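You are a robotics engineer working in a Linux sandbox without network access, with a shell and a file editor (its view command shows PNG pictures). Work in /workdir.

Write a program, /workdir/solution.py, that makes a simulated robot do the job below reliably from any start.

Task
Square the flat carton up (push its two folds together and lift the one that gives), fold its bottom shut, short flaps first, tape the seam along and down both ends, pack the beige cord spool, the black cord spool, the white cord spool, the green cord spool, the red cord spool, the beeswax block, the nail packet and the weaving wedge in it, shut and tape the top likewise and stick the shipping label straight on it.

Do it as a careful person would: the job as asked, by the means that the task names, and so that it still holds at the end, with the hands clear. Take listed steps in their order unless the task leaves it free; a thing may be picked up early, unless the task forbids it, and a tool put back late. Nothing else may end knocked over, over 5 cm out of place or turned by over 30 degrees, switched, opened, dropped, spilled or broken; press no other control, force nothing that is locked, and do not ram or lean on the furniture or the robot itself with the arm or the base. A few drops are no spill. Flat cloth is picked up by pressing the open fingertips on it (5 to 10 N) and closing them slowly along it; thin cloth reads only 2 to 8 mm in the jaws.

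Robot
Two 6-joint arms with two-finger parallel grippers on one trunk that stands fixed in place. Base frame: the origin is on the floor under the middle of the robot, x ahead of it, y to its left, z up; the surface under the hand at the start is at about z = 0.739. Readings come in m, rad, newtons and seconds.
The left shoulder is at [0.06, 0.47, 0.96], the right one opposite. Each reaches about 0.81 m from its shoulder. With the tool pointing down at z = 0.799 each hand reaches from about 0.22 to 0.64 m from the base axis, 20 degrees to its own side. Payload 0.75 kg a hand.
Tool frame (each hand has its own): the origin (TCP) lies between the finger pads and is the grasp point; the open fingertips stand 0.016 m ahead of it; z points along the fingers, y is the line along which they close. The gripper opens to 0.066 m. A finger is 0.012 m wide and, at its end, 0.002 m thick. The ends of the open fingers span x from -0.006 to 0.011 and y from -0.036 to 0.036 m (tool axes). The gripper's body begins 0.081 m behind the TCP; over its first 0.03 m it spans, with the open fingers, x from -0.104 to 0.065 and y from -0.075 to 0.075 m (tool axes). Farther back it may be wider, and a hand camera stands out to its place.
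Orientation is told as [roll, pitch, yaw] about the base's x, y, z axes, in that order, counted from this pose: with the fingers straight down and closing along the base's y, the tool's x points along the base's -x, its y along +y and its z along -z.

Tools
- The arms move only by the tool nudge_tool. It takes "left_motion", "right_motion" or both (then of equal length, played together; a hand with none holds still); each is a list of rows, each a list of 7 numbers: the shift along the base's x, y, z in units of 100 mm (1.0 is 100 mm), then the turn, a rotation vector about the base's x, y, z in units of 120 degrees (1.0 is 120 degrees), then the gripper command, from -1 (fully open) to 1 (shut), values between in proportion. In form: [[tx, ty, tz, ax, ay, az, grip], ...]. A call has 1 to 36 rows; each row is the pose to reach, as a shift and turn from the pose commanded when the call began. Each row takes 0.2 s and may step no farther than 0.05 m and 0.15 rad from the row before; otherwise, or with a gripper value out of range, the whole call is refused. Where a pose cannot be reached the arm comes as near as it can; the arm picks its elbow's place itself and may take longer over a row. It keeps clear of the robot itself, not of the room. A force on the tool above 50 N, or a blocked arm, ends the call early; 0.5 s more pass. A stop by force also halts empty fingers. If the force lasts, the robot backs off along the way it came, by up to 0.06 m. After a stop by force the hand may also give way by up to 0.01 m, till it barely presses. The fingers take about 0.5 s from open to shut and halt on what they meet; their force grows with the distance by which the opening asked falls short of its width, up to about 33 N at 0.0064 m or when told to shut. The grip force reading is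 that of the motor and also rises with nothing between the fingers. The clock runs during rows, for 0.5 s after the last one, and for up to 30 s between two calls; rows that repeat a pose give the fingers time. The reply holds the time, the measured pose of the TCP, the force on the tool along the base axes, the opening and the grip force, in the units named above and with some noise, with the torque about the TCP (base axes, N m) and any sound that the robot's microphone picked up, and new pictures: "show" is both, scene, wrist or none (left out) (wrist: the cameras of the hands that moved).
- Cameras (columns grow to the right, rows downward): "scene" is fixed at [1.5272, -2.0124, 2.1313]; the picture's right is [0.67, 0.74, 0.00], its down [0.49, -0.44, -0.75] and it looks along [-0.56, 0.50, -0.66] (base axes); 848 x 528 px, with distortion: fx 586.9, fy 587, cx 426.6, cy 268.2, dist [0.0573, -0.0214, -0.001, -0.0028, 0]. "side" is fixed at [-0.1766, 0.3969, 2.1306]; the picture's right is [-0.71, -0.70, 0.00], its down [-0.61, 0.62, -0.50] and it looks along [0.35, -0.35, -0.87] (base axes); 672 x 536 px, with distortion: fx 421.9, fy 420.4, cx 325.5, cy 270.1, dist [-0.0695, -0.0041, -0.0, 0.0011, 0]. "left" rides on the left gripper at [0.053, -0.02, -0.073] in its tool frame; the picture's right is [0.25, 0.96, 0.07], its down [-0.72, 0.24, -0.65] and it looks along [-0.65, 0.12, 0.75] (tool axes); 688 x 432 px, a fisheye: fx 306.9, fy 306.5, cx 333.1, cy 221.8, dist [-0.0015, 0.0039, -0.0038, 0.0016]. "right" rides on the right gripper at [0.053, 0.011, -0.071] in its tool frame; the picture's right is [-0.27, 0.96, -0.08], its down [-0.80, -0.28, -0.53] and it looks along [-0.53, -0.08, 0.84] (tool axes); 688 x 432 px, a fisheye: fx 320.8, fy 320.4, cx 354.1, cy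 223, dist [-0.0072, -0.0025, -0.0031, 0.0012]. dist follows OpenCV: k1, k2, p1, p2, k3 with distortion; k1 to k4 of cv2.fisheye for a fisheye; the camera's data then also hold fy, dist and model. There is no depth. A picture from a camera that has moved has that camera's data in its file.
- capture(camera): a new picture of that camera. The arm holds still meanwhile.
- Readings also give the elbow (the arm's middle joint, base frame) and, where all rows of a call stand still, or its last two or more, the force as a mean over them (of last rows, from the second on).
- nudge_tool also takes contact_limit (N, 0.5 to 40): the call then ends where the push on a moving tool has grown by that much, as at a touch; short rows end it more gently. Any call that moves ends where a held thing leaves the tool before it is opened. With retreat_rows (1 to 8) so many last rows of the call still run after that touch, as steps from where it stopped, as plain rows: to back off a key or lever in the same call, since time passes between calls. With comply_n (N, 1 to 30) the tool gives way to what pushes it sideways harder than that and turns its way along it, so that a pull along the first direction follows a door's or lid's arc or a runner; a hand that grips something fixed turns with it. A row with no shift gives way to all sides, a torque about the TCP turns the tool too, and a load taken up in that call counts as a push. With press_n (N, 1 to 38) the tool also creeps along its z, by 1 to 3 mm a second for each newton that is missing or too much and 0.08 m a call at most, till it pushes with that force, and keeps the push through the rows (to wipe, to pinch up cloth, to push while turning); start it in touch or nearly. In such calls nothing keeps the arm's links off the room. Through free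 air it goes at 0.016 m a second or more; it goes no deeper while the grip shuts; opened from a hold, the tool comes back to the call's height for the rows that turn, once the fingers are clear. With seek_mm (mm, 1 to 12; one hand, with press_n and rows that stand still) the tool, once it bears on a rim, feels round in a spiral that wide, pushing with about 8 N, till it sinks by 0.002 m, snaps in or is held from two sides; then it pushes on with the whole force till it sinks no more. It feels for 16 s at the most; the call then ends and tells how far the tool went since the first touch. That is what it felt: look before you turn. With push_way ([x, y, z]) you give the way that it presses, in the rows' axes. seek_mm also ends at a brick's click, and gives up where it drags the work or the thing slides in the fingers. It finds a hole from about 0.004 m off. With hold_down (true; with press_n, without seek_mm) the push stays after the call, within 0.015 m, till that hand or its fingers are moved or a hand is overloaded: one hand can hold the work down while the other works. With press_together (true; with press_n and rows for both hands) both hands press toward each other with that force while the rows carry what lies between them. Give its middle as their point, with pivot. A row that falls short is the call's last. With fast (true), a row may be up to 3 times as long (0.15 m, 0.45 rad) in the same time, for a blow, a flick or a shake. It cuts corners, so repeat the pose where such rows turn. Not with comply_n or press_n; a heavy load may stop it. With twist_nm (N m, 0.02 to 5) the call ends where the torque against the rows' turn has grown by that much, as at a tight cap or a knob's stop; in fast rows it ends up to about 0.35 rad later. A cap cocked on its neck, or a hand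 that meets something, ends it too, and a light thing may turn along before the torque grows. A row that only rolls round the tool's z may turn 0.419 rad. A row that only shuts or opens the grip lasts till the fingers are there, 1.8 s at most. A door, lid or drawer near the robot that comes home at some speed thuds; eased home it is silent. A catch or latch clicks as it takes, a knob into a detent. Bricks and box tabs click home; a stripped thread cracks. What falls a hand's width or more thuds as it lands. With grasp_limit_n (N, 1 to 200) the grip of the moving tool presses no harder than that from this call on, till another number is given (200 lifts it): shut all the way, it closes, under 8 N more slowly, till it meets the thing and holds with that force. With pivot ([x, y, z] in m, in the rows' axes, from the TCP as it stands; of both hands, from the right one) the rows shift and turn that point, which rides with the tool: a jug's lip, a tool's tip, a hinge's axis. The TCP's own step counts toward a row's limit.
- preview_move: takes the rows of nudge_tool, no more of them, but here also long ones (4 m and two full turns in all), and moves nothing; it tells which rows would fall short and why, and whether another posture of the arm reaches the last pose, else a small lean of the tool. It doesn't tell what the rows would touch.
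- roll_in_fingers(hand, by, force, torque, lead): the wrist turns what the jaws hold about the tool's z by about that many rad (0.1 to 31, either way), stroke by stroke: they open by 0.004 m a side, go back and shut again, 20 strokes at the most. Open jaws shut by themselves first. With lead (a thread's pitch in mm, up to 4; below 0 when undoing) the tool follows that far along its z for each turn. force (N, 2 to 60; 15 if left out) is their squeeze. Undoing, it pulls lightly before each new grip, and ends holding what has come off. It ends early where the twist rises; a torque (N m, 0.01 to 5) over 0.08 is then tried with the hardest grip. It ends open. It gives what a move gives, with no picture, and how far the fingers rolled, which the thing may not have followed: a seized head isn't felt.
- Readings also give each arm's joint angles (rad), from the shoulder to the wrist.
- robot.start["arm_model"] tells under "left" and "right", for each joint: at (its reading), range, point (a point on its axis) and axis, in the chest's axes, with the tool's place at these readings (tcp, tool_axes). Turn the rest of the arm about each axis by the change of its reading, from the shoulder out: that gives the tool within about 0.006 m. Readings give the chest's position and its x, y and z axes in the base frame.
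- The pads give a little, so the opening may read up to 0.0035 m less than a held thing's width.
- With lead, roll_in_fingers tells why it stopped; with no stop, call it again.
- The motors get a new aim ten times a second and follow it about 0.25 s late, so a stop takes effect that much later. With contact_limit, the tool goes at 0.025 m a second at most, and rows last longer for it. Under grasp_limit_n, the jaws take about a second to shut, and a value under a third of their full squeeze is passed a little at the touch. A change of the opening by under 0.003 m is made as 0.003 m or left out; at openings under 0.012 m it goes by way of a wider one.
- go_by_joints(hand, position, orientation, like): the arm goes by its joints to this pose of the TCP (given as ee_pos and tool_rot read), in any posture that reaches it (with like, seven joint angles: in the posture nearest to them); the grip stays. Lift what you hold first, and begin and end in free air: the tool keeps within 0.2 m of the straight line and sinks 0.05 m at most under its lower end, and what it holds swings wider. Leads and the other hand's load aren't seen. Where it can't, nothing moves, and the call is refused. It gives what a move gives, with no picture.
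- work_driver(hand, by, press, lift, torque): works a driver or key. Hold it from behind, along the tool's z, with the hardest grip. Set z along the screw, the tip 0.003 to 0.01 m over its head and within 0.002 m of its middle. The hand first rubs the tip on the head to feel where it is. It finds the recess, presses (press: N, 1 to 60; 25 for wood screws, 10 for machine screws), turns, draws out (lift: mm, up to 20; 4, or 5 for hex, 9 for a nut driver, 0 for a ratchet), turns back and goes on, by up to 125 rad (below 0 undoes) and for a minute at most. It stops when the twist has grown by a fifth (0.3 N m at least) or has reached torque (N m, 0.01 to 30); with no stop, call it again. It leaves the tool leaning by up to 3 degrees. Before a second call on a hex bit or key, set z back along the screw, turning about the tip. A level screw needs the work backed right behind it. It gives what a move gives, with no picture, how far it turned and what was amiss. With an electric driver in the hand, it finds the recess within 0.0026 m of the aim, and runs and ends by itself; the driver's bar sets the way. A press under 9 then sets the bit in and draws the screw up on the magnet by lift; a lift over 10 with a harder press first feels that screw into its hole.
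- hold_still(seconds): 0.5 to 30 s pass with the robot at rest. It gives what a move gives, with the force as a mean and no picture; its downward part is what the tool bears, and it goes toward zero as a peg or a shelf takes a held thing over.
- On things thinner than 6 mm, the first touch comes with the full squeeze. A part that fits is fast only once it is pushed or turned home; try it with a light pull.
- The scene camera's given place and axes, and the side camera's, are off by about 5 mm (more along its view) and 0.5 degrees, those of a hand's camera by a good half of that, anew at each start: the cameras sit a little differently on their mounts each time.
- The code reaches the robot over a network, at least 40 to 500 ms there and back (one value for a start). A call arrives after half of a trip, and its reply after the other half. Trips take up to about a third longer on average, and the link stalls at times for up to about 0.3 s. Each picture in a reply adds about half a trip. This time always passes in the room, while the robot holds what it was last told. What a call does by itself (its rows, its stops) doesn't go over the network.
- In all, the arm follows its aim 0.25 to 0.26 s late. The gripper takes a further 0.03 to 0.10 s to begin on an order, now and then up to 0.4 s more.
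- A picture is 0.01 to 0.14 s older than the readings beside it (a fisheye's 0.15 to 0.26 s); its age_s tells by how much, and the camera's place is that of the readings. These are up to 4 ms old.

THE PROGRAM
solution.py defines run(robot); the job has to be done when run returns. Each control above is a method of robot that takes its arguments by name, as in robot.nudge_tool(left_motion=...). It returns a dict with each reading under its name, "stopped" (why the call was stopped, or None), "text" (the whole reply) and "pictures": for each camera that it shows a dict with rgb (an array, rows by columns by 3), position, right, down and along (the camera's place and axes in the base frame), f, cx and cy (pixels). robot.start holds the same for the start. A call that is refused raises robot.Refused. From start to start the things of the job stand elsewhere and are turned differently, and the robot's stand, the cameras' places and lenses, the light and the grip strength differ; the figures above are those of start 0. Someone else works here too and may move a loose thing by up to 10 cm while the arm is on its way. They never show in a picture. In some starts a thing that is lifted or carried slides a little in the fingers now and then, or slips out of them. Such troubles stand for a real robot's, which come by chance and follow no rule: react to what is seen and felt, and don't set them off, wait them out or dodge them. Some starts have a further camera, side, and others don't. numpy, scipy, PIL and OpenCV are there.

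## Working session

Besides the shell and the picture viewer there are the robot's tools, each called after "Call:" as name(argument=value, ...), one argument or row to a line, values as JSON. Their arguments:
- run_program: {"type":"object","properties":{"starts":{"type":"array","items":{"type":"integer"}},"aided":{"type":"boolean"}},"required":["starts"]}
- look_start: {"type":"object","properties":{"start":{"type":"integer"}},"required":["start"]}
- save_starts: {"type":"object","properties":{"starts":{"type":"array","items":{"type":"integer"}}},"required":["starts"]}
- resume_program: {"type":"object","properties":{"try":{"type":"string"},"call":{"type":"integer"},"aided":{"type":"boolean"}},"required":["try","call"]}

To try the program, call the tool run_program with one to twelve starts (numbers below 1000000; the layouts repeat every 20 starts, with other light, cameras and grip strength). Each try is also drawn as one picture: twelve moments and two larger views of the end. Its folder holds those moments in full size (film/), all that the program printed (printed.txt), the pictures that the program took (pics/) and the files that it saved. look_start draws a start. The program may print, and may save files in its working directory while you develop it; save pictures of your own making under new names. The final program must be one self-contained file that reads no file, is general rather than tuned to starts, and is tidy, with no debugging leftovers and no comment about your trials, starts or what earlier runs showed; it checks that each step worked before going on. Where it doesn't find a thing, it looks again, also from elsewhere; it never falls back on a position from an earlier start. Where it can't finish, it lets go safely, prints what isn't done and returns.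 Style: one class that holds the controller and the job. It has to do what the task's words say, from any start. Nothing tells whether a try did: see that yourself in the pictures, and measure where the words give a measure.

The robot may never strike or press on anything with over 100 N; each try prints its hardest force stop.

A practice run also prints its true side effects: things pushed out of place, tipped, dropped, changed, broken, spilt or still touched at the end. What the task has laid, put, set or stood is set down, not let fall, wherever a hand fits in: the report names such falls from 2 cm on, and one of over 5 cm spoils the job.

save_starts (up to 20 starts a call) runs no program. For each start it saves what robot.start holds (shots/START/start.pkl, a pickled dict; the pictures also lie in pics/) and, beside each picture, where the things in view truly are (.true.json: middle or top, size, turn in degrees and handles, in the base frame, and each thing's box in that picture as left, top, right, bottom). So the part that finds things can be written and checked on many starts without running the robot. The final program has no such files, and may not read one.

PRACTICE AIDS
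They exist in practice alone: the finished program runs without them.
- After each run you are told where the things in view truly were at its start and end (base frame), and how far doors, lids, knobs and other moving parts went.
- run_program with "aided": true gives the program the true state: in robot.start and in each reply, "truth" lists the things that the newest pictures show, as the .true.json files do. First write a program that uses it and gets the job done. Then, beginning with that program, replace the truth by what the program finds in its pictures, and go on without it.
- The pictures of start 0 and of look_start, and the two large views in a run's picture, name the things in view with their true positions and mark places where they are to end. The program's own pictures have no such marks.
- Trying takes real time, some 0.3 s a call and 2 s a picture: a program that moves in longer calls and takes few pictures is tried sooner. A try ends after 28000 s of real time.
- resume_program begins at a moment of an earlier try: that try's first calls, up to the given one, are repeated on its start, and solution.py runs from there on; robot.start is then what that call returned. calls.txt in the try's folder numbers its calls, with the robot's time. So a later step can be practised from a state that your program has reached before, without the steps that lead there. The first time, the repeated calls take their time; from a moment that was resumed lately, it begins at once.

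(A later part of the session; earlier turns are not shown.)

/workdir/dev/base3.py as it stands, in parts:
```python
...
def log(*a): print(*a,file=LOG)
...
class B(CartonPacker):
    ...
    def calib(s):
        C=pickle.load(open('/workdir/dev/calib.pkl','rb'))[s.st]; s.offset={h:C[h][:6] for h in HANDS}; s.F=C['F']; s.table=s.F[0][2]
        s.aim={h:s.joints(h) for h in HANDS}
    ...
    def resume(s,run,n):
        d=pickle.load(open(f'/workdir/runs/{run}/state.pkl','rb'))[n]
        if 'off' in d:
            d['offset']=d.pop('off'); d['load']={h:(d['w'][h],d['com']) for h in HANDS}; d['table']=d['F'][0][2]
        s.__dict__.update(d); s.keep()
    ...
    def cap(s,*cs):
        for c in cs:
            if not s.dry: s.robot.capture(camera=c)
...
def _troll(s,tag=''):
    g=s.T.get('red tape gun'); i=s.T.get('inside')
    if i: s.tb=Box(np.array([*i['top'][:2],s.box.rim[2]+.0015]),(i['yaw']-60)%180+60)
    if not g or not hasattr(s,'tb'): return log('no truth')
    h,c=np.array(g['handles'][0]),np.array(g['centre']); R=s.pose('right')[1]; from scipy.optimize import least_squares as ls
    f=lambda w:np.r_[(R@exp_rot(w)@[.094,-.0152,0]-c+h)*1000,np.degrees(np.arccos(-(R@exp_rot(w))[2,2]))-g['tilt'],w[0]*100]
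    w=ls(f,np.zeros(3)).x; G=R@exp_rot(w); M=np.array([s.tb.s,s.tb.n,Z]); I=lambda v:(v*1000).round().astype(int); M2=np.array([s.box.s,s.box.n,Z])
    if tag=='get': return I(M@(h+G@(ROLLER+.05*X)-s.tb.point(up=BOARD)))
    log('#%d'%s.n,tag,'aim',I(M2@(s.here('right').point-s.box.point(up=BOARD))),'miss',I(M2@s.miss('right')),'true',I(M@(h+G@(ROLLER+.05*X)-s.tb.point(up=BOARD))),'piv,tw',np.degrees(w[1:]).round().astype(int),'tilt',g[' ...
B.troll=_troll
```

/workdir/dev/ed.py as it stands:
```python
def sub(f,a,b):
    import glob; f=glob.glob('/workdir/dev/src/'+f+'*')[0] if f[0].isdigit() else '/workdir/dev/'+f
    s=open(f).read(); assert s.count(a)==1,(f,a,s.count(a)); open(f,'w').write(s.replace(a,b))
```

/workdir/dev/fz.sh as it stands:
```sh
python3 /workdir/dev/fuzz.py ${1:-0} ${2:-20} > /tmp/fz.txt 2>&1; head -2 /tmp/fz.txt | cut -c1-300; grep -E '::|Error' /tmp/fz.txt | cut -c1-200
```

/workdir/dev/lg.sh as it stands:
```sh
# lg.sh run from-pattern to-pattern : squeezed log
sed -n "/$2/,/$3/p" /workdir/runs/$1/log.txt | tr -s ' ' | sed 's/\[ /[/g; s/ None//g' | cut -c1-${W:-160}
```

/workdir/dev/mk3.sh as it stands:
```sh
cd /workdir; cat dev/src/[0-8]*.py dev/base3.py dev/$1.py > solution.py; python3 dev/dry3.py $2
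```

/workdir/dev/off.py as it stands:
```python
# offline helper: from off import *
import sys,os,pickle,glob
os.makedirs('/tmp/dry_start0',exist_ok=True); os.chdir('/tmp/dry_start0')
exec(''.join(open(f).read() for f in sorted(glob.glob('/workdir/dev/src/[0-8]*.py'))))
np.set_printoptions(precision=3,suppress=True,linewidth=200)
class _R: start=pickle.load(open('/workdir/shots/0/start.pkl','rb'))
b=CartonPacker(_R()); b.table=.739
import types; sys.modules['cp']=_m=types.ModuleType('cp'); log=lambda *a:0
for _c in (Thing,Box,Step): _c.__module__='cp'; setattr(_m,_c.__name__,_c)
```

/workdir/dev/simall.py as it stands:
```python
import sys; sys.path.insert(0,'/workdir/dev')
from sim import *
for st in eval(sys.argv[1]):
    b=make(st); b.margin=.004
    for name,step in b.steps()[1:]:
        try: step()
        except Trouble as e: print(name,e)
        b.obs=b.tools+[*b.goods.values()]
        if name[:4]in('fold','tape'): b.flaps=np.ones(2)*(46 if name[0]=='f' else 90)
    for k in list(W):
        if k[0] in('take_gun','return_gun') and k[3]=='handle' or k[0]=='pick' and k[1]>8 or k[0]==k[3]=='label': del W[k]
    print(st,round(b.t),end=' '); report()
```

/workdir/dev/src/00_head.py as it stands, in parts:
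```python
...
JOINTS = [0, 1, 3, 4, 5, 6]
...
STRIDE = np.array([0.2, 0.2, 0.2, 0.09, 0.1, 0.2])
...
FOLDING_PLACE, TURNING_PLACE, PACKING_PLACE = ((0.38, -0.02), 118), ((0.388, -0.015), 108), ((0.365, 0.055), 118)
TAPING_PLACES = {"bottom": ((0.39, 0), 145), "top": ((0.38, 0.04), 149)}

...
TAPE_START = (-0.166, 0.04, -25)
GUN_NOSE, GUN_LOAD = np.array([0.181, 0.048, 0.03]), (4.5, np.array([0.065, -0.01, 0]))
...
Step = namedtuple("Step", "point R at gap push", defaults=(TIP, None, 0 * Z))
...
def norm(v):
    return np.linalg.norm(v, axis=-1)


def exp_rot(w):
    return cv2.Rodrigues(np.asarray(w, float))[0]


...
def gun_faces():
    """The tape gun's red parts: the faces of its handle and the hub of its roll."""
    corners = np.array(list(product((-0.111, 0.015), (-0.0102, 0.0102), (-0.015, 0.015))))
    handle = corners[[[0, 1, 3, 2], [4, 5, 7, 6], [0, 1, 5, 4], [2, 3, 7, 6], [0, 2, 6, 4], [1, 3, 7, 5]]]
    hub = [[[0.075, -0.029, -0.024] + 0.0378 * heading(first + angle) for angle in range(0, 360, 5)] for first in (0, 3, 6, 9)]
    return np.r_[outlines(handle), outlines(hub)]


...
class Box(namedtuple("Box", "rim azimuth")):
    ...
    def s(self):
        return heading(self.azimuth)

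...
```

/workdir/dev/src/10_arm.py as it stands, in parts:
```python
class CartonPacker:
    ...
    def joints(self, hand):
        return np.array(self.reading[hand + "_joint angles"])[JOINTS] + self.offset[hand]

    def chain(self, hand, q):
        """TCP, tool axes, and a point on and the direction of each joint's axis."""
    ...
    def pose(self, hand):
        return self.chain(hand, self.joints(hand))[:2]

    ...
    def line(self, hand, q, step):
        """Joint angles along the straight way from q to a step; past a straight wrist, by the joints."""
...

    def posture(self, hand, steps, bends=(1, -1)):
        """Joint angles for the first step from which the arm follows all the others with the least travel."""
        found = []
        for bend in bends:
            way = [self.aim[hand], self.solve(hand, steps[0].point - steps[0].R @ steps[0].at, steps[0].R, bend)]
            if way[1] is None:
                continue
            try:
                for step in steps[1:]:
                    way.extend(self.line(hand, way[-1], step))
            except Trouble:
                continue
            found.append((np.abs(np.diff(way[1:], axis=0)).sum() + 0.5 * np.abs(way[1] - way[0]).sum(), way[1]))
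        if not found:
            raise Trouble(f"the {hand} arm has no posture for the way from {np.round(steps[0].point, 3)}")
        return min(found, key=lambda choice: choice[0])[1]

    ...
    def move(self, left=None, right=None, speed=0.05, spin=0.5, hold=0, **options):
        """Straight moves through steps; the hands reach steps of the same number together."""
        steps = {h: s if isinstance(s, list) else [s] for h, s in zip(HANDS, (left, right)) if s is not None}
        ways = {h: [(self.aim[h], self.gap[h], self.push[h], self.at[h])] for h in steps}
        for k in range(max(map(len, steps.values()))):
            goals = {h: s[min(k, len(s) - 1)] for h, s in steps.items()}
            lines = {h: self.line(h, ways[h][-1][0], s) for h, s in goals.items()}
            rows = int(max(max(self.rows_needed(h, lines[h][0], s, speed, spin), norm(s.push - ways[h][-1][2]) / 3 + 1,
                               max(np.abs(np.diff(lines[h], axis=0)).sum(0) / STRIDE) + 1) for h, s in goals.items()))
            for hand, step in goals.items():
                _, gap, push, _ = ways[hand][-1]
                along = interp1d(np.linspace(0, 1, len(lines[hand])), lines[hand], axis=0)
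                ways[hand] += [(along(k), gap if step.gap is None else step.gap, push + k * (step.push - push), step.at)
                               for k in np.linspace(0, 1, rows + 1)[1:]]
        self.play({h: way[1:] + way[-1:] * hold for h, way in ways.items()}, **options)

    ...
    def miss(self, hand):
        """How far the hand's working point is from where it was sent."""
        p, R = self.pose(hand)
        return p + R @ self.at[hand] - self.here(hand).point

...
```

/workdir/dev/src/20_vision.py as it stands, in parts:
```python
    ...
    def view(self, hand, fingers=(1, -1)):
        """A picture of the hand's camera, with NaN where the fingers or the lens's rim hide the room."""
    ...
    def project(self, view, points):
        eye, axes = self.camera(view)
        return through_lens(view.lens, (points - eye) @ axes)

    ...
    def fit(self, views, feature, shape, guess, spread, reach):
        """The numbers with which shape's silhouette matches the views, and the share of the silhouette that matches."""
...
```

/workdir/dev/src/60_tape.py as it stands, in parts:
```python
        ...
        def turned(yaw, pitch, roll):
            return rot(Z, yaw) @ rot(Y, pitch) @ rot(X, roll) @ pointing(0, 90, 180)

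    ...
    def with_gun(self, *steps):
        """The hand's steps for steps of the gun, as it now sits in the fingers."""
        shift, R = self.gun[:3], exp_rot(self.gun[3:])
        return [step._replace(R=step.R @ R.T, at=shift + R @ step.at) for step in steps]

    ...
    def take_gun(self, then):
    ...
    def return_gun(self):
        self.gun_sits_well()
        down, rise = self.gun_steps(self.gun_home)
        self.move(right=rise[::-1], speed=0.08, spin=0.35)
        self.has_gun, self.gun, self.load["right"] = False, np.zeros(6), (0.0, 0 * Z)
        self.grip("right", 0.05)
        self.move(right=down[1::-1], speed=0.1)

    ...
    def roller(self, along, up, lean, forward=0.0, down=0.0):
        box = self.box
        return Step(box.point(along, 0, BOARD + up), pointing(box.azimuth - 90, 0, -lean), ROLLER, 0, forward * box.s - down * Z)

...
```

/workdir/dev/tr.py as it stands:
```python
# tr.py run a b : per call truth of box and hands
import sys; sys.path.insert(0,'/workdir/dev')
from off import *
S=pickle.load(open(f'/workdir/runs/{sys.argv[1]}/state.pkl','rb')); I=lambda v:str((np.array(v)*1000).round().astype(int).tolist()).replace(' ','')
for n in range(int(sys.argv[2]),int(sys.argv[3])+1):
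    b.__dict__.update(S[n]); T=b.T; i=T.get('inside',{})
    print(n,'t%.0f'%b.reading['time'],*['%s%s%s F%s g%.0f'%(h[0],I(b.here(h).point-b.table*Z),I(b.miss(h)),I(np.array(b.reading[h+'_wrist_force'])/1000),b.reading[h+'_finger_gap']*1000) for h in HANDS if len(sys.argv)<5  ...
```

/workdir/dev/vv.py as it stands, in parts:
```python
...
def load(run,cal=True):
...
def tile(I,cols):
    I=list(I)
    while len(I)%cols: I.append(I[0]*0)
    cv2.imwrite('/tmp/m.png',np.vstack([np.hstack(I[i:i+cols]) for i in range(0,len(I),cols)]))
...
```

```bash
cd /workdir && cat > dev/f20.py <<'E'

def exp(b):
    if b.dry: return
    b.resume('080_start32',712)
    def j(t):
        q=b.joints('right'); log(t,'t%.1f'%b.reading['time'],'q2 %.3f'%q[1],'err',((q-b.aim['right'])*1000).round(),'F',np.round(b.reading['right_wrist_force']),'rad %.3f'%norm((b.pose('right')[0]-b.shoulder['right'])[:2]),b.troll('get'))
    def mv(*p,**k):
        b.move(right=b.with_gun(b.roller(*p)),**k); j(p)
        for _ in range(2): b.robot.hold_still(seconds=.7); j('  wait')
    j('start')
    mv(-0.144,-0.001,-40)
    mv(-0.144,0.028,-40)
    mv(-0.144,0.028,-32)
    mv(-0.144,0.028,-25)
    mv(-0.13,0.028,-12)
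    mv(-0.098,0.028,14)
    b.cap('left')
    b.move(right=b.with_gun(b.roller(-.156,.028,-25),b.roller(-.156,-.03,-40)))
    for shift in (0,.02,.04):
        b.box=b.box._replace(rim=b.box.rim-.02*(shift>0)*b.box.n)
        b.move(right=b.with_gun(b.roller(-.156,-.01,-40))); j('low')
        mv(-.156,.03,-40,speed=.2)
E
sh dev/mk3.sh f20 12
```

```text
dry END 0
```

Call:
resume_program(
  try="080_start32",
  call=712,
  aided=true,
)

```text
start 32: the program ran to its end; ended at 1904 s after 32 calls; force stops 0; side effects: mo carton back top is still touched; mo carton front top is still touched; mo gun is still touched; picture: runs/081_start32/film.png
truly, at the start (base frame, m): flat carton middle [0.425, 0.087, 0.732], turned -91.0 degrees; beige cord spool middle [0.31, 0.423, 0.751], turned -106.0 degrees; flat carton inside top [0.381, 0.088, 0.819], turned -91.0 degrees; black cord spool middle [0.512, 0.402, 0.751], turned -40.0 degrees; white cord spool middle [0.439, 0.313, 0.751], turned 22.0 degrees; green cord spool middle [0.413, 0.388, 0.751], turned 51.0 degrees; red cord spool middle [0.312, 0.339, 0.751], turned 84.0 degrees; beeswax block middle [0.514, 0.298, 0.741], turned -97.0 degrees; nail packet middle [0.623, 0.371, 0.745], turned -54.0 degrees; weaving wedge middle [0.605, 0.233, 0.74], turned -62.0 degrees; shipping label middle [0.566, -0.302, 0.805], turned -91.0 degrees; flat carton back bottom flap middle [0.327, -0.081, 0.742], turned to 0.0 degrees (shut 90.0, open 0.0); flat carton front bottom flap middle [0.332, 0.089, 0.732], turned to 0.0 degrees (shut 90.0, open 0.0); flat carton left bottom flap middle [0.336, 0.124, 0.739], turned to 0.0 degrees (shut 90.0, open 0.0); flat carton right bottom flap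 middle [0.33, -0.116, 0.735], turned to -0.0 degrees (shut 90.0, open 0.0); flat carton back wall middle [0.421, -0.083, 0.742], turned to 178.0 degrees (shut 90.0, open 0.0)
truly, at the end (base frame, m): flat carton middle [0.433, 0.11, 0.783], turned -32.0 degrees; beige cord spool middle [0.432, -0.046, 0.758], turned -76.0 degrees; flat carton inside top [0.387, 0.037, 0.738], turned -32.0 degrees; black cord spool middle [0.48, 0.034, 0.758], turned -99.0 degrees; white cord spool middle [0.288, 0.053, 0.758], turned 19.0 degrees; green cord spool middle [0.338, 0.122, 0.758], turned 25.0 degrees; red cord spool middle [0.403, 0.091, 0.756], turned 73.0 degrees; beeswax block middle [0.416, 0.027, 0.748], turned -36.0 degrees; nail packet middle [0.356, -0.001, 0.751], turned 150.0 degrees; weaving wedge middle [0.37, 0.0, 0.775], turned -33.0 degrees; shipping label middle [0.566, -0.302, 0.805], turned -91.0 degrees; flat carton left top flap middle [0.32, 0.079, 0.829], turned to 90.0 degrees (shut 90.0, open 0.0); red tape gun middle [0.611, -0.154, 0.94], turned 148.0 degrees; flat carton front top flap middle [0.41, 0.074, 0.833], turned to 90.3 degrees (shut 90.0, open 0.0); flat carton back top flap middle [0.364, 0.0, 0.833], turned to 90.3 degrees (shut 90.0, open 0.0); flat carton left wall middle [0.284, 0.102, 0.783], turned to 89.7 degrees (shut 90.0, open 0.0)
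truly, parts that move: flat carton back bottom flap turns from 90 (shut) to 0 (open) degrees: 0 at the start, 0 to 90.3 on the way, 90 at the end; flat carton front bottom flap turns from 90 (shut) to 0 (open) degrees: 0 at the start, 0 to 90.3 on the way, 90 at the end; flat carton left bottom flap turns from 90 (shut) to 0 (open) degrees: 0 at the start, 0 to 97.8 on the way, 89.7 at the end; flat carton right bottom flap turns from 90 (shut) to 0 (open) degrees: -0 at the start, -0 to 95.7 on the way, 89.7 at the end; flat carton back wall turns from 90 (shut) to 0 (open) degrees: 178 at the start, 45 to 178 on the way, 90.4 at the end; flat carton left wall turns from 90 (shut) to 0 (open) degrees: 2 at the start, 2 to 135 on the way, 89.7 at the end; flat carton back top flap turns from 90 (shut) to 0 (open) degrees: 0 at the start, 0 to 90.3 on the way, 90.3 at the end; flat carton front top flap turns from 90 (shut) to 0 (open) degrees: 0 at the start, 0 to 90.3 on the way, 90.3 at the end
```

```bash
cd /workdir && cat runs/081*/log.txt | tr -s ' ' | sed 's/\. / /g; s/\.\]/]/g; s/\[ /[/g' | cut -c1-130
```

```text
start t1856.6 q2 0.757 err [6 7 5 -4 9 -25] F [10 -1 -8] rad 0.662 [-136 -3 -16]
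(-0.144, -0.001, -40) t1858.1 q2 0.776 err [-5 -1 -4 -7 5 3] F [-9 -4 -1] rad 0.671 [-157 -2 -4]
 wait t1859.6 q2 0.776 err [-7 -1 -4 -7 5 3] F [-10 -4 -1] rad 0.671 [-157 -1 -3]
 wait t1861.0 q2 0.776 err [-7 -1 -4 -7 5 3] F [-8 -3 -2] rad 0.671 [-157 -1 -3]
(-0.144, 0.028, -40) t1862.4 q2 0.736 err [-3 13 -2 -2 8 -5] F [2 1 -9] rad 0.671 [-158 -3 14]
 wait t1863.8 q2 0.734 err [-3 11 -2 -2 8 -5] F [5 1 -10] rad 0.671 [-158 -3 15]
 wait t1865.3 q2 0.734 err [-3 11 -2 -2 8 -5] F [4 2 -10] rad 0.671 [-158 -3 15]
(-0.144, 0.028, -32) t1866.5 q2 0.664 err [6 10 -5 -4 12 8] F [10 3 -8] rad 0.664 [-151 0 21]
 wait t1867.9 q2 0.664 err [6 10 -3 -4 12 4] F [11 3 -7] rad 0.664 [-152 -2 19]
 wait t1869.4 q2 0.664 err [6 10 -3 -4 12 4] F [10 4 -8] rad 0.664 [-152 -2 19]
(-0.144, 0.028, -25) t1870.5 q2 0.608 err [4 11 -6 -5 3 7] F [9 4 -8] rad 0.657 [-152 0 21]
 wait t1872.0 q2 0.607 err [4 10 -4 -5 5 7] F [10 5 -8] rad 0.656 [-152 -1 21]
 wait t1873.4 q2 0.607 err [4 10 -4 -5 5 7] F [10 4 -8] rad 0.656 [-152 -1 21]
(-0.13, 0.028, -12) t1874.8 q2 0.495 err [7 12 -5 6 7 3] F [9 5 -7] rad 0.639 [-135 1 24]
 wait t1876.2 q2 0.495 err [7 12 -3 9 8 1] F [9 6 -8] rad 0.639 [-137 2 23]
 wait t1877.7 q2 0.495 err [7 12 -3 9 8 1] F [9 5 -8] rad 0.639 [-137 2 23]
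(-0.098, 0.028, 14) t1879.6 q2 0.352 err [-1 10 -6 -20 5 28] F [7 7 -7] rad 0.610 [-101 -1 28]
 wait t1881.1 q2 0.350 err [-1 8 -4 -15 6 26] F [7 6 -8] rad 0.610 [-104 -2 28]
 wait t1882.6 q2 0.350 err [-1 8 -4 -15 6 26] F [7 6 -8] rad 0.610 [-104 -2 28]
low t1887.9 q2 0.835 err [4 18 -5 -4 4 -3] F [4 2 -9] rad 0.676 [-162 -4 -25]
(-0.156, 0.03, -40) t1889.1 q2 0.750 err [-0 8 -2 -12 7 6] F [1 -0 -9] rad 0.676 [-166 -2 20]
 wait t1890.6 q2 0.750 err [-2 8 -2 -13 7 6] F [1 -0 -9] rad 0.676 [-165 -2 20]
 wait t1892.0 q2 0.750 err [-2 8 -2 -13 7 6] F [1 -0 -9] rad 0.676 [-165 -2 20]
low t1893.8 q2 0.771 err [2 -1 -5 -3 2 -2] F [1 1 -1] rad 0.658 [-165 -21 -13]
(-0.156, 0.03, -40) t1894.9 q2 0.699 err [1 5 2 1 6 -2] F [0 -0 -9] rad 0.658 [-165 -23 21]
 wait t1896.4 q2 0.699 err [1 5 2 -3 8 -2] F [0 0 -9] rad 0.658 [-165 -23 21]
 wait t1897.8 q2 0.699 err [1 5 2 -3 8 -2] F [0 0 -10] rad 0.658 [-165 -23 21]
low t1899.6 q2 0.727 err [0 -4 -3 -9 1 -1] F [1 0 -0] rad 0.640 [-165 -41 -14]
(-0.156, 0.03, -40) t1900.8 q2 0.654 err [0 4 -0 -6 8 4] F [2 0 -9] rad 0.640 [-165 -42 22]
 wait t1902.2 q2 0.654 err [0 4 -0 -6 8 1] F [2 0 -9] rad 0.640 [-165 -42 22]
 wait t1903.7 q2 0.654 err [0 4 -0 -6 8 1] F [3 0 -8] rad 0.640 [-165 -42 22]
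END 744
```

```bash
cd /workdir && python3 - <<'E'
import sys; sys.path.insert(0,'/workdir/dev')
from ed import sub
sub('10','''                               max(np.abs(np.diff(lines[h], axis=0)).sum(0) / STRIDE) + 1) for h, s in goals.items()))''','''                               self.strides(h, lines[h])) for h, s in goals.items()))''')
sub('10','''    def posture(self, hand, steps''','''    def strides(self, hand, line):
        """The rows that the joints need for a line; stretched out under a load, the shoulder lifts only slowly."""
        lift = -np.diff(np.maximum(line[:, 1], 0.4)).min() * (len(line) - 1) if self.load[hand][0] else 0
        return max(*np.abs(np.diff(line, axis=0)).sum(0) / STRIDE, lift / 0.014) + 1

    def posture(self, hand, steps''')
sub('00','((0.38, 0.04), 149)','((0.38, 0.038), 148)')
sub('base3.py',"log('#%d'%s.n,tag,'aim'","log('#%d'%s.n,tuple(map(float,tag)),'aim'")
E
cat > dev/rl.sh <<'E'
# rl.sh run a b : compact roller log between call numbers
awk -v a=$2 -v b=$3 '/^#[0-9]+ /{n=substr($1,2)+0} n>=a&&n<=b&&/aim|^gun \[|WHOLE|^tape/' /workdir/runs/$1/log.txt | sed -E 's/np.float64//g; s/\.0//g; s/[(),]//g; s/\[ +/[/g; s/aim |true |pivtw |tilt -?[0-9]+ //g; s/miss //' | tr -s ' '
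E
sh dev/rl.sh 080_start32 190 241; echo; sh dev/rl.sh 080_start33 750 768; echo; sh dev/rl.sh 080_start34 650 673
```

```text
#203 [-166 0 40] [2 -1 2] [-170 11 42] [-3 -1] 0 
#204 -40 [-156 0 -33] [-2 0 1] [-166 1 -35] [-3 -2] 0 
#206 -40 3 [-136 0 -32] [6 1 -8] [-138 5 -42] [-3 -1] 0 
#207 -40 5 [-130 0 -32] [1 2 -9] [-137 4 -44] [-3 -2] 0 
#208 -40 6.5 [-130 0 -32] [1 1 -9] [-137 3 -44] [-3 -2] 1 
#210 -40 3 [-130 0 -1] [1 -1 -7] [-136 2 -11] [-3 -2] 2 
#211 -40 5 [-129 0 -1] [0 1 -9] [-138 4 -13] [-3 -2] 2 
#212 14 [-98 0 28] [2 -4 -5] [-101 0 29] [-3 -1] 2 
#213 14 0 7 [-98 0 12] [1 -1 -8] [-102 2 9] [-3 -1] 3 snap
#214 14 2 10 [-50 0 4] [0 -1 0] [-54 1 9] [-3 -1] 5 snap
#216 16 2 10 [30 0 4] [3 -1 -1] [25 2 9] [-3 -2] 7 snap
#217 20 1 10 [113 0 4] [-6 0 -2] [101 4 10] [-3 -2] 9 snap
#218 62 [146 0 -9] [3 0 -1] [151 3 -2] [-2 -1] 9 snap
#220 62 -3 [136 0 -9] [-3 1 -9] [137 5 -10] [-3 0] 9 snap
#221 62 -5 [133 0 -9] [-1 0 -11] [135 4 -12] [-3 0] 9 snap
#222 62 -6.5 [133 0 -9] [-1 1 -10] [135 3 -13] [-2 0] 10 snap
WHOLE False
#224 62 -3 [133 0 -36] [-2 1 -2] [135 3 -32] [-3 0] 10 snap
#225 62 -5 [131 0 -36] [1 1 -5] [136 2 -35] [-2 1] 10 snap
#226 62 -6.5 [131 0 -36] [0 0 -6] [136 0 -35] [-2 0] 11 snap
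#227 53 -5 [131 0 -36] [0 2 -9] [137 2 -41] [-3 1] 0 
#228 48 -5 [131 0 -36] [0 1 -7] [136 2 -39] [-3 1] 0 
#229 43 -5 [131 0 -36] [1 1 -6] [137 2 -39] [-3 1] 0 snap
#230 45 [160 0 -30] [3 -2 -1] [166 0 -25] [-3 1] 0 snap
gun [-0. 1. 1.] [-0. -4. 2.] 0.72
#238 [-166 0 40] [-1 -1 1] [-170 10 44] [-3 0] 0 snap

#750 -40 6.5 [-132 0 -32] [1 -1 -11] [-139 13 -49] [-1 -1] 1 
#752 -40 3 [-132 0 -1] [2 -2 -10] [-140 12 -18] [-1 -1] 1 
#753 -40 5 [-131 0 -1] [0 -1 -10] [-139 12 -18] [-1 -1] 1 
#754 -40 6.5 [-131 0 -1] [0 -1 -11] [-140 14 -20] [-1 -1] 2 
#755 14 [-98 0 28] [6 1 -3] [-103 9 24] [0 -2] 2 
#756 14 0 7 [-98 0 12] [3 0 -2] [-101 9 10] [0 -1] 3 
#757 14 2 10 [-50 0 10] [1 -1 0] [-57 7 10] [0 -1] 5 
#759 16 2 10 [30 0 10] [1 0 1] [20 6 10] [0 -2] 9 
#760 20 1 10 [113 0 10] [-6 0 0] [98 4 10] [0 -2] 11 
#761 62 [146 0 -9] [4 0 0] [145 2 -5] [0 -2] 12 
#763 62 -3 [136 0 -9] [-4 1 -7] [137 -13 -23] [6 2] 12 
#764 62 -5 [132 0 -9] [-1 0 -8] [137 -17 -26] [7 3] 12 
#765 62 -6.5 [132 0 -9] [-2 1 -8] [137 -18 -26] [8 3] 12 
#766 62 -8 [132 0 -9] [-3 0 -10] [138 -18 -27] [8 3] 12 
#767 62 -10 [132 0 -9] [-3 1 -10] [138 -19 -29] [9 4] 12 
#768 62 -12 [132 0 -9] [-5 0 -12] [137 -21 -31] [9 4] 12 
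gun [-1. 0. 12.] [-0. 11. 2.] 0.63

#664 [-166 0 40] [2 1 1] [-174 6 43] [-2 -2] 1 snap
#665 -40 [-156 0 -33] [-1 1 1] [-165 7 -34] [-2 -2] 0 
#667 -40 3 [-136 0 -32] [5 -1 -10] [-137 6 -42] [-2 -2] 0 
#668 -40 5 [-131 0 -32] [0 -2 -11] [-138 6 -44] [-2 -2] 0 
#669 -40 6.5 [-131 0 -32] [1 -1 -10] [-138 7 -45] [-3 -3] 1 
#671 -40 3 [-131 0 -1] [2 -3 -11] [-139 7 -17] [-3 -3] 1 
#672 -40 5 [-129 0 -1] [0 -2 -12] [-138 7 -16] [-3 -3] 1 
#673 -40 6.5 [-129 0 -1] [6 0 -14] [-140 23 -26] [-8 -6] 2 
gun [-0. 2. -3.] [-3. -7. -3.] 0.55
```

```bash
cd /workdir && sh dev/rl.sh 080_start33 815 848; grep -h "^gun \[" runs/080_start33/log.txt | tr -s ' ' | tr -d '.' | tr '\n' ' '; echo; grep -h "^gun \[" runs/080_start34/log.txt | tr -s ' ' | tr -d '.' | tr '\n' ' '; python3 - <<'E'
import sys; sys.path.insert(0,'/workdir/dev')
from off import *
for run,n in (('080_start32',208),('080_start33',763),('080_start34',672),('079_start30',625),('079_start29',255)):
    r=pickle.load(open(f'/workdir/runs/{run}/state.pkl','rb'))[n]['reading']; print(run,r['right_finger_force'],r['right_finger_gap'])
E
```

```text
#826 [-166 0 40] [2 1 0] [-173 10 40] [-2 -1] 12 snap
#827 -40 [-156 0 -33] [-1 0 -1] [-163 13 -38] [-2 -1] 0 
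#829 -40 3 [-136 0 -32] [4 0 -8] [-138 15 -45] [-2 -1] 1 
#830 -40 5 [-131 0 -32] [1 0 -8] [-137 12 -46] [-2 -1] 1 
#832 -40 3 [-131 0 -1] [1 -2 -10] [-138 11 -17] [-2 -1] 1 
#833 -40 5 [-131 0 -1] [0 -1 -11] [-138 11 -18] [-2 -1] 1 
#834 -40 6.5 [-131 0 -1] [0 -1 -11] [-138 13 -19] [-2 -1] 2 
#835 14 [-98 0 28] [7 1 -3] [-98 8 26] [-1 -1] 2 
#836 14 0 7 [-98 0 12] [4 -1 -4] [-101 7 10] [-1 -1] 3 
#837 14 2 10 [-50 0 8] [1 0 1] [-56 5 9] [0 -1] 5 
#839 16 2 10 [30 0 8] [0 0 -1] [24 5 9] [-1 -1] 9 
#840 20 1 10 [113 0 8] [-7 -1 0] [99 2 10] [0 -2] 11 
#841 62 [146 0 -9] [2 0 0] [145 2 -5] [-1 -2] 12 
#843 62 -3 [136 0 -9] [-6 2 -9] [137 -16 -24] [6 2] 12 
#844 62 -5 [129 0 -9] [1 1 -10] [138 -16 -26] [6 2] 12 
#845 62 -6.5 [129 0 -9] [1 1 -9] [137 -17 -25] [7 2] 12 
#846 62 -8 [129 0 -9] [-1 1 -10] [138 -16 -26] [6 2] 12 
#847 62 -10 [129 0 -9] [-1 1 -10] [138 -16 -27] [6 2] 12 
#848 62 -12 [129 0 -9] [0 1 -10] [138 -15 -27] [6 2] 12 
gun [-5. -1. 4.] [-2. 7. 4.] 0.75
gun [-3 -1 3] [-6 0 -0] 049 gun [-5 -2 7] [3 3 2] 058 gun [-2 -2 3] [-7 -0 0] 043 gun [-1 -1 3] [-6 -1 -1] 046 gun [-3 -1 3] [-6 -0 -1] 044 gun [-2 -1 2] [-5 -1 -1] 046 gun [-2 -1 11] [-7 2 1] 042 gun [-1 0 12] [-0 11 2] 063 gun [-3 -2 2] [-8 0 0] 046 gun [-5 -1 4] [-2 7 4] 075 
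gun [-1 1 -3] [-7 -1 -0] 041 gun [-2 1 -1] [-1 4 3] 049 gun [-2 1 -1] [-6 -1 -0] 041 gun [-0 2 -3] [-3 -7 -3] 055 gun [-1 -0 -1] [-6 -2 -1] 043 gun [-1 1 -2] [-5 -3 -1] 05 gun [-2 0 -0] [-5 -2 -1] 043 gun [ 0 1 -1] [-5 -3 -1] 056 gun [-1 -1 -2] [-5 -2 -1] 042 gun [-0 1 -3] [-6 -1 -0] 046 080_start32 33.5 0.0216
080_start33 33.3 0.0224
080_start34 33.0 0.0226
079_start30 32.7 0.0217
079_start29 33.1 0.0216
```

```bash
cd /workdir && cat dev/vv.py | head -30; cat > dev/gg.py <<'E'
# all gun-in-hand view pairs: from gg import *; for tag,views,p,R,g in pairs('08*'):
import sys; sys.path.insert(0,'/workdir/dev')
from vv import *
import warnings; warnings.simplefilter('ignore')
def pairs(*runs):
  for run in [r for x in runs for r in sorted(glob.glob('/workdir/runs/'+x))]:
    L=pickle.load(open(run+'/log.pkl','rb'))[0]; S=pickle.load(open(run+'/state.pkl','rb')); C=S[max(S)]
    b.offset,b.mount,b.table,b.shoulder=C['offset'],C['mount'],C['table'],C['shoulder']
    def V(i,**k):
        c,o,r=L[i]; b.reading=o; b.robot.hold_still=lambda seconds:o; b.robot.capture=lambda camera:r; return b.view(c,**k)
    for i,(c,o,r) in enumerate(L[:-1]):
        if c=='right' and .016<o['right_finger_gap']<.025 and o['right_finger_force']>20 and L[i+1][0]=='left':
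            v=[V(i,fingers=()),V(i+1)]; p,R=b.pose('right'); g=[t for t in r.get('truth') or [] if t['name']=='red tape gun']
            yield run.split('start')[1]+':%d'%i,v,p,R,g and g[0]
E
cat > /tmp/t6.py <<'E'
import sys; sys.path.insert(0,'/workdir/dev')
from gg import *
I=[]
for run in ('080_start33','080_start34'):
  for k,(tag,v,p,R,g) in enumerate(pairs(run)):
    if k!=2: continue
    sh=lambda x: p + (gun_faces() @ exp_rot(x[3:]).T + x[:3]) @ R.T
    x,m=b.fit(v,redness,sh,[0.005,0,.003,0,-.05,0],[0.02, 0.003, 0.02, 0.08, 0.15, 0.05],70); print(tag,x,m)
    for w in v:
        im=np.nan_to_num(w.colour).astype('u1')[...,::-1].copy()
        for xx,c in((x,(0,255,0)),(0*x,(255,255,0))):
            for q in b.project(w,sh(xx)).reshape(-1,2): cv2.circle(im,(int(q[0]),int(q[1])),1,c,-1)
        I.append(im)
tile(I,2)
E
python3 /tmp/t6.py
```

```text
# offline views: from vv import *; b,V,T=load('063_start0')
import sys,time,json; sys.path.insert(0,'/workdir/dev')
import os; os.path.exists("/tmp/m.png") and os.remove("/tmp/m.png")
from off import *
def load(run,cal=True):
    st=int(run.split('start')[1]); L=pickle.load(open(f'/workdir/runs/{run}/log.pkl','rb'))[0]
    class R: start=pickle.load(open(f'/workdir/shots/{st%20}/start.pkl','rb'))
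    b=CartonPacker(R()); b.st=st; V=[]; T={}; b.TT=[]
    for c,o,r in L:
        b.reading=o; b.robot.hold_still=lambda seconds:o; b.robot.capture=lambda camera:r; V.append(b.view(c) if c in HANDS else None); t={t['name']:t for t in r.get('truth') or []}; T.update(t); b.TT.append(t)
    b.rgb=[r['pictures'][c]['rgb'] for c,o,r in L]
    if cal:
        if run<'064': C=pickle.load(open('/workdir/dev/calib2.pkl','rb'))[st]
        else: S=pickle.load(open(f'/workdir/runs/{run}/state.pkl','rb')); C=S[max(S)]
        b.offset,b.mount,b.table=C['offset'],C['mount'],C['table']
    return b,V,T
def show(b,V,idx,P=None,cols=4,sc=.5,crop=None):
    I=[]
    for i in idx:
        im=b.rgb[i][...,::-1].copy(); im[np.isnan(V[i].colour[...,0]),0]|=96
        if crop is not None:
            c=b.project(V[i],np.array(crop[0])); M=np.array([[sc,0,crop[1]/2-sc*c[0]],[0,sc,crop[1]/2-sc*c[1]]]); im=cv2.warpAffine(im,M,(crop[1],crop[1]),flags=cv2.INTER_CUBIC)
        else: M=np.array([[sc,0,0],[0,sc,0]]); im=cv2.resize(im,None,fx=sc,fy=sc,interpolation=cv2.INTER_AREA)
        if P is not None:
            for u,v in (b.project(V[i],P).reshape(-1,2)*sc+M[:,2]).round().astype(int):
                if 0<=u<im.shape[1] and 0<=v<im.shape[0]: im[v,u]=(0,255,0)
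        cv2.putText(im,'%d:%d'%(b.st,i),(3,13),0,.45,(0,255,255),1); I.append(im)
    if cols: tile(I,cols)
    return I
def tile(I,cols):
33:115 [-0.001 -0.002  0.003 -0.129  0.005  0.004] 0.4339080459770115
34:126 [-0.002  0.001 -0.001 -0.111 -0.021 -0.008] 0.412568306010929
```

View /tmp/m.png

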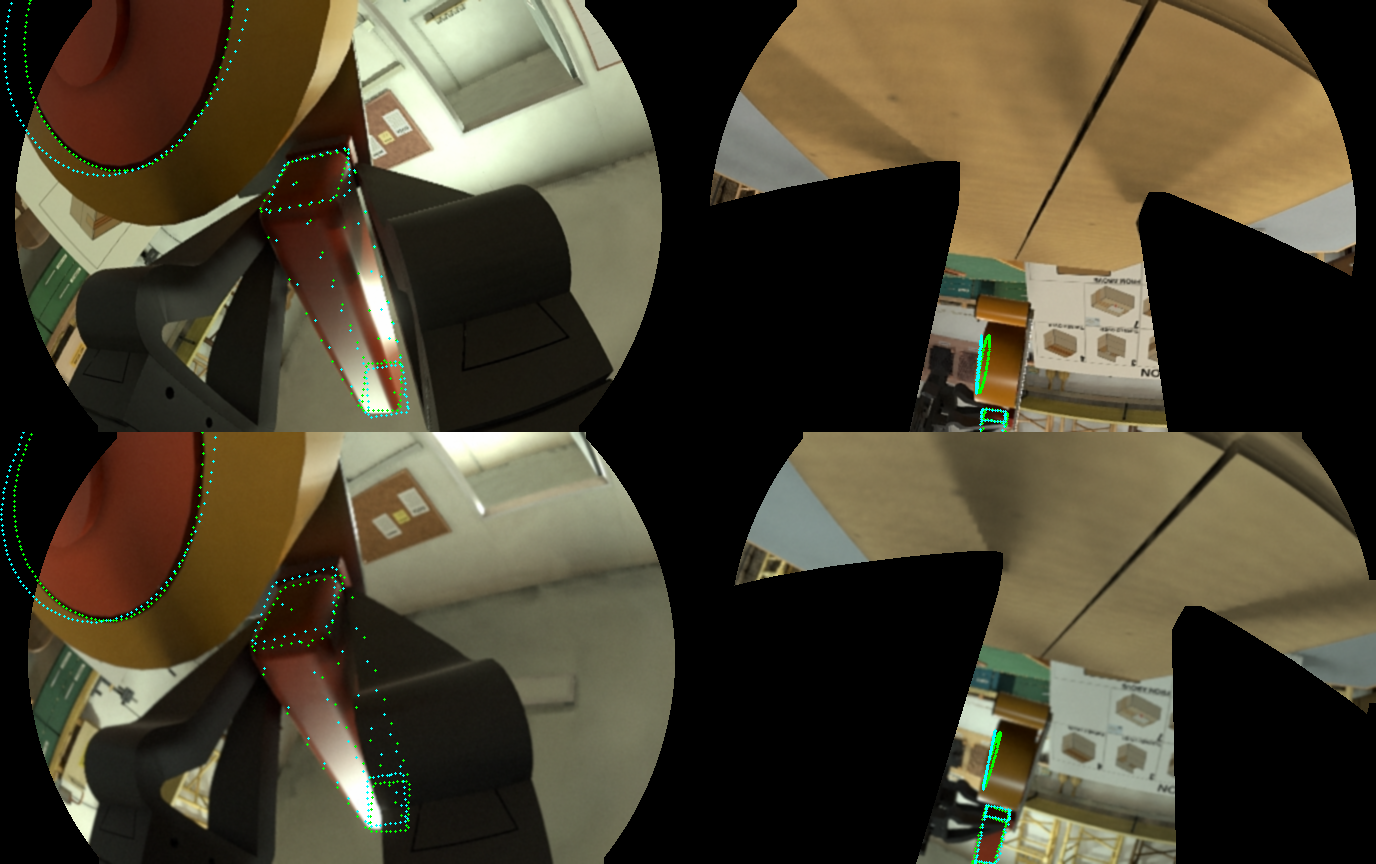

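```bash
cd /workdir && for r in 077_start24 079_start29 079_start30 080_start32 080_start33 080_start34; do echo -n "$r: "; grep -E "\((-40|14|62),\) " runs/$r/log.txt | sed -E 's/.*\((-?[0-9]+),\).*tilt (-?[0-9]+).*/\1:\2/' | head -9 | tr '\n' ' '; echo; done; cat > /tmp/t7.py <<'E'
import sys; sys.path.insert(0,'/workdir/dev')
from off import *
for run in ('077_start24','079_start29','079_start30','080_start32','080_start33','080_start34'):
    S=pickle.load(open(f'/workdir/runs/{run}/state.pkl','rb')); K=sorted(S); print(run,end=' ')
    for n in [k for k in K[1:] if S[k]['has_gun'] and not S[k-1]['has_gun']][:2]:
        s=S[n-1]; p,R=b.chain('right',np.array(s['reading']['right_joint angles'])[JOINTS]+s['offset']['right'])[:2]
        print('roll %.0f z %.0f gaps'%(np.degrees(np.arcsin(R[2,1])),1000*(p[2]-s['table'])),[round(S[k]['reading']['right_finger_gap']*1e4) for k in range(n-1,min(n+32,K[-1]),3)],end=' ')
    print()
E
python3 /tmp/t7.py
```

```text
077_start24: -40:1 14:1 62:1 
079_start29: -40:0 14:0 62:1 -40:-1 -40:0 -40:0 -40:-1 
079_start30: -40:1 14:1 62:1 -40:1 14:1 62:0 -40:2 14:2 62:2 
080_start32: -40:0 14:0 62:1 -40:0 14:1 62:2 -40:0 -40:0 -40:0 
080_start33: -40:0 14:2 62:2 -40:0 -40:0 -40:0 14:1 62:1 -40:0 
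080_start34: -40:-1 14:3 62:3 -40:-1 -40:-1 -40:-1 -40:-1 
077_start24 roll -6 z 29 gaps [226, 217, 217, 217, 217, 217, 217, 217, 217, 217, 217] 
079_start29 roll -6 z 30 gaps [224, 219, 219, 219, 219, 219, 216, 216, 216, 216, 216] roll -6 z 29 gaps [224, 219, 219, 216, 216, 219, 219, 219, 497, 497, 618] 
079_start30 roll -6 z 30 gaps [226, 217, 217, 217, 217, 217, 217, 217, 217, 217, 220] roll -6 z 31 gaps [226, 217, 217, 217, 217, 217, 217, 217, 217, 223, 226] 
080_start32 roll -6 z 30 gaps [226, 216, 216, 216, 216, 216, 216, 216, 216, 216, 216] roll -6 z 32 gaps [226, 216, 216, 216, 216, 216, 216, 216, 216, 216, 216] 
080_start33 roll -6 z 30 gaps [226, 226, 226, 226, 226, 224, 224, 224, 224, 220, 222] roll -8 z 30 gaps [234, 232, 232, 232, 228, 228, 228, 228, 228, 500, 500] 
080_start34 roll -6 z 29 gaps [226, 226, 226, 226, 226, 226, 226, 224, 224, 221, 221] roll -6 z 31 gaps [226, 226, 226, 226, 226, 226, 226, 226, 226, 497, 497] 
```

```bash
cd /workdir
python3 - <<'E'
import sys; sys.path.insert(0,'/workdir/dev')
from ed import sub
sub('60','turned(yaw, 0, roll + 30 * up), shift, 0.05)','turned(yaw, -SEATING, roll + 30 * up), shift, 0.05)')
sub('60','''        self.has_gun = True
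''','''        self.has_gun = True; log('gap', self.reading["right_finger_gap"])
        self.move(right=down[2]._replace(R=rise[0].R, gap=0, push=-4 * Z), spin=0.1, hold=1); log('gap', self.reading["right_finger_gap"], self.miss('right'))
''')
sub('60','''        self.load["right"] = GUN_LOAD
''','''        self.load["right"] = GUN_LOAD; log('gap', self.reading["right_finger_gap"])
''')
sub('00','TAPE_START = (-0.166, 0.04, -25)','TAPE_START, SEATING = (-0.166, 0.04, -25), 8')
sub('60','''        for force in (5, 6.5, 8, 10, 12):
''','''        early = self.sounds.count("rip") > rips
        for force in (5, 6.5, 8, 10, 12)[early:]:
''')
E
grep -A12 "STEP 3 " runs/080_start33/log.txt | cut -c1-60 | tail -7
cat > dev/f20.py <<'E'

def exp(b):
    global SEATING
    if b.dry: return
    b.resume('080_start33',N0)
    for SEATING in (8,14,8):
        b.take_gun([b.roller(*TAPE_START), b.roller(0.14, -0.04, 62)])
        b.move(right=b.roller(*TAPE_START), speed=0.1)
        b.return_gun()
E
```

```text
gun [-3. -1.  3.] [-6.  0. -0.] 0.49
#202  aim [-166    0   40] miss [2 1 0] true [-174   13   40
#203 (-40,) aim [-156    0  -33] miss [-2  0  0] true [-165 
#205 (-40, np.float64(3.0)) aim [-136    0  -32] miss [ 5  2
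#206 (-40, np.float64(5.0)) aim [-131    0  -32] miss [ 0  1
#207 (-40, np.float64(6.5)) aim [-131    0  -32] miss [  2  
#209 (-40, np.float64(3.0)) aim [-131    0   -1] miss [ 2  1
```

```bash
cd /workdir && N=$(grep -B1 -m1 "^gun at" runs/080_start33/log.txt | head -1 | sed -E 's/#([0-9]+).*/\1/'); echo $N; sed -i "s/N0/$N/" dev/f20.py; sh dev/fz.sh 0 40; sh dev/mk3.sh f20 13
```

```text
179

dry END 0
```

Call:
resume_program(
  try="080_start33",
  call=179,
  aided=true,
)

```text
start 33: the program ran to its end; ended at 730 s after 88 calls; force stops 0; side effects: mo carton back bottom is still touched; mo carton front bottom is still touched; picture: runs/082_start33/film.png
truly, at the start (base frame, m): flat carton middle [0.462, 0.072, 0.74], turned -95.0 degrees; beige cord spool middle [0.573, 0.362, 0.761], turned -103.0 degrees; flat carton inside top [0.418, 0.076, 0.827], turned -95.0 degrees; black cord spool middle [0.409, 0.285, 0.761], turned -73.0 degrees; white cord spool middle [0.363, 0.377, 0.761], turned -13.0 degrees; green cord spool middle [0.464, 0.339, 0.761], turned 88.0 degrees; red cord spool middle [0.449, 0.409, 0.761], turned 118.0 degrees; beeswax block middle [0.534, 0.294, 0.75], turned -69.0 degrees; nail packet middle [0.632, 0.379, 0.752], turned -77.0 degrees; weaving wedge middle [0.647, 0.247, 0.749], turned -97.0 degrees; shipping label middle [0.578, -0.324, 0.813], turned -95.0 degrees; flat carton back bottom flap middle [0.354, -0.089, 0.75], turned to 0.0 degrees (shut 90.0, open 0.0); flat carton front bottom flap middle [0.369, 0.081, 0.74], turned to 0.0 degrees (shut 90.0, open 0.0); flat carton right bottom flap middle [0.355, -0.124, 0.743], turned to -0.0 degrees (shut 90.0, open 0.0); flat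 carton left bottom flap middle [0.376, 0.115, 0.747], turned to 0.0 degrees (shut 90.0, open 0.0); flat carton back wall middle [0.447, -0.097, 0.75], turned to 178.0 degrees (shut 90.0, open 0.0)
truly, at the end (base frame, m): flat carton middle [0.343, -0.074, 0.875], turned -35.0 degrees; beige cord spool middle [0.573, 0.362, 0.761], turned -103.0 degrees; flat carton inside top [0.392, -0.002, 0.919], turned -35.0 degrees; black cord spool middle [0.409, 0.285, 0.761], turned -73.0 degrees; white cord spool middle [0.363, 0.377, 0.761], turned -13.0 degrees; green cord spool middle [0.464, 0.339, 0.761], turned 88.0 degrees; red cord spool middle [0.449, 0.409, 0.761], turned 118.0 degrees; beeswax block middle [0.534, 0.294, 0.75], turned -69.0 degrees; nail packet middle [0.632, 0.379, 0.752], turned -77.0 degrees; weaving wedge middle [0.647, 0.247, 0.749], turned -97.0 degrees; shipping label middle [0.578, -0.324, 0.813], turned -95.0 degrees; flat carton left bottom flap middle [0.328, 0.042, 0.921], turned to 90.0 degrees (shut 90.0, open 0.0); flat carton front bottom flap middle [0.368, -0.038, 0.925], turned to 90.3 degrees (shut 90.0, open 0.0); flat carton back bottom flap middle [0.419, 0.033, 0.925], turned to 90.3 degrees (shut 90.0, open 0.0); flat carton left wall middle [0.293, 0.067, 0.875], turned to 89.2 degrees (shut 90.0, open 0.0); flat carton back wall middle [0.443, 0.068, 0.875], turned to 90.8 degrees (shut 90.0, open 0.0)
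truly, parts that move: flat carton back bottom flap turns from 90 (shut) to 0 (open) degrees: 0 at the start, -0.6 to 90.3 on the way, 90.3 at the end; flat carton front bottom flap turns from 90 (shut) to 0 (open) degrees: 0 at the start, -0.8 to 90.3 on the way, 90.3 at the end; flat carton right bottom flap turns from 90 (shut) to 0 (open) degrees: -0 at the start, -0 to 99.3 on the way, 87.7 at the end; flat carton left bottom flap turns from 90 (shut) to 0 (open) degrees: 0 at the start, 0 to 98.8 on the way, 90 at the end; flat carton back wall turns from 90 (shut) to 0 (open) degrees: 178 at the start, 45 to 178 on the way, 90.8 at the end; flat carton left wall turns from 90 (shut) to 0 (open) degrees: 2 at the start, 2 to 135 on the way, 89.2 at the end; flat carton back top flap turns from 90 (shut) to 0 (open) degrees: 0 at the start, 0 to 0 on the way, 0 at the end; flat carton left top flap turns from 90 (shut) to 0 (open) degrees: 0 at the start, 0 to 0 on the way, 0 at the end
```

```bash
cd /workdir && grep -vE "^hover|^gun at" runs/082*/log.txt | tr -s ' ' | sed 's/\. / /g; s/\.\]/]/g; s/\[ /[/g; s/aim.*piv/piv/' | cut -c1-130 | tr '\n' ' '
```

```text
gap 0.0226 gap 0.0224 [0.005 0.001 0.002] gap 0.0222 gun [-5 -1 3] [-2 -1 2] 0.58 #203 () piv,tw [-1 1] tilt 1 0  gap 0.0226 gap 0.0218 [0.005 0.001 0.003] gap 0.0216 gun [-5 0 3] [-0 0 1] 0.64 #233 () piv,tw [1 0] tilt -1 0  gap 0.0232 gap 0.0226 [0.004 0.001 0.002] gap 0.0224 gun [-5 -2 3] [-3 -1 2] 0.57 #262 () piv,tw [-1 1] tilt 2 0  END 267 
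```

```bash
cd /workdir && python3 - <<'E'
import sys; sys.path.insert(0,'/workdir/dev')
from ed import sub
sub('60','Step(grasp + up * Z, turned(yaw, -SEATING, roll + 30 * up), shift, 0.05)','Step(grasp + (up - 0.01) * Z, turned(yaw, -16, roll + 30 * up), shift + 0.01 * Z, 0.05)')
sub('00','TAPE_START, SEATING = (-0.166, 0.04, -25), 8','TAPE_START = (-0.166, 0.04, -25)')
sub('60','''    def take_gun(self, then):
''','''    def take_gun(self, then):
        """Take the gun by its handle, which seats squarely as the shut fingers are turned on it."""
''')
E
sh dev/fz.sh 0 60; python3 dev/simall.py '[0,2,11]' | sed 's/take_label[^|]*|//g'; W=120 sh dev/lg.sh 080_start34 "STEP 12" "STEP 13" | grep -E "wedge|width|TROUBLE"; grep -B3 "fell short" runs/080_start32/log.txt | cut -c1-250; python3 dev/tr.py 080_start31 104 106 r
```

```text
3 [-1.  -0.7  1.2] 
1 tape the top gun_steps 979 the tape gun's place is out of r :: raise Trouble("the tape gun's place is out of reach")
1 tape the top gun_steps 979 the tape gun's place is out of r :: raise Trouble("the tape gun's place is out of reach")
0 1394 take_gun 23 r roll 2 st 0 | return_gun 3 r roll 2 st 0 | fold_long_flaps 30 l HAND 2 st  |    
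2 1393 take_gun 23 r roll 0 st 2 | return_gun 3 r roll 0 st 2 | fold_long_flaps 30 l HAND 2 st  |    
11 1387 take_gun 23 r roll 1 st 11 | return_gun 3 r roll 1 st 11 | fold_long_flaps 30 l HAND 2 st  |    
== STEP 12 pack the weaving wedge #489 t1150 pic91
weaving wedge [0.522 0.584 0.741] 0.51 [-0.004 -0.004 0. ] 0.43
width 0.0
TROUBLE #495 [('pack', 1195), ('pick', 1160)] Trouble('the fingers missed the weaving wedge')
weaving wedge [0.596 0.296 0.741] 0.52 [0.004 0.004 0. ] 0.64
width 0.0268
#614 L890 l [16  8  6] r [ 0 -1  0] 90 [0.381, -0.021, 0.738] -65.0 bT=73 fT=80 lT=89 rT=89
#615 L891 l [ 1  1 -2] r [ 0 -1  0] 90 [0.381, -0.021, 0.738] -65.0 bT=48 fT=45 lT=87 rT=87
   TEXT #616: left hand out of reach, approached as far as the arm can: row 17 (row 17: the arm can't take that pose from this posture; short by 0.005 m and 0.035 rad)
TROUBLE #616 [('fold', 820), ('find_box', 652), ('look', 503)] Trouble('a move fell short')
104 t250 r[390,-160,173][-1,3,3] F[-5,-3,4] g0 [349,-33,826] -90.0 0
105 t255 r[370,-170,123][37,-12,72] F[-1,-2,-1] g61 [359,-28,825] -88.0 0 bW=106 lW=74
106 t256 r[407,-182,195][0,0,0] F[0,-2,1] g61 [359,-28,825] -88.0 0 bW=106 lW=74
```

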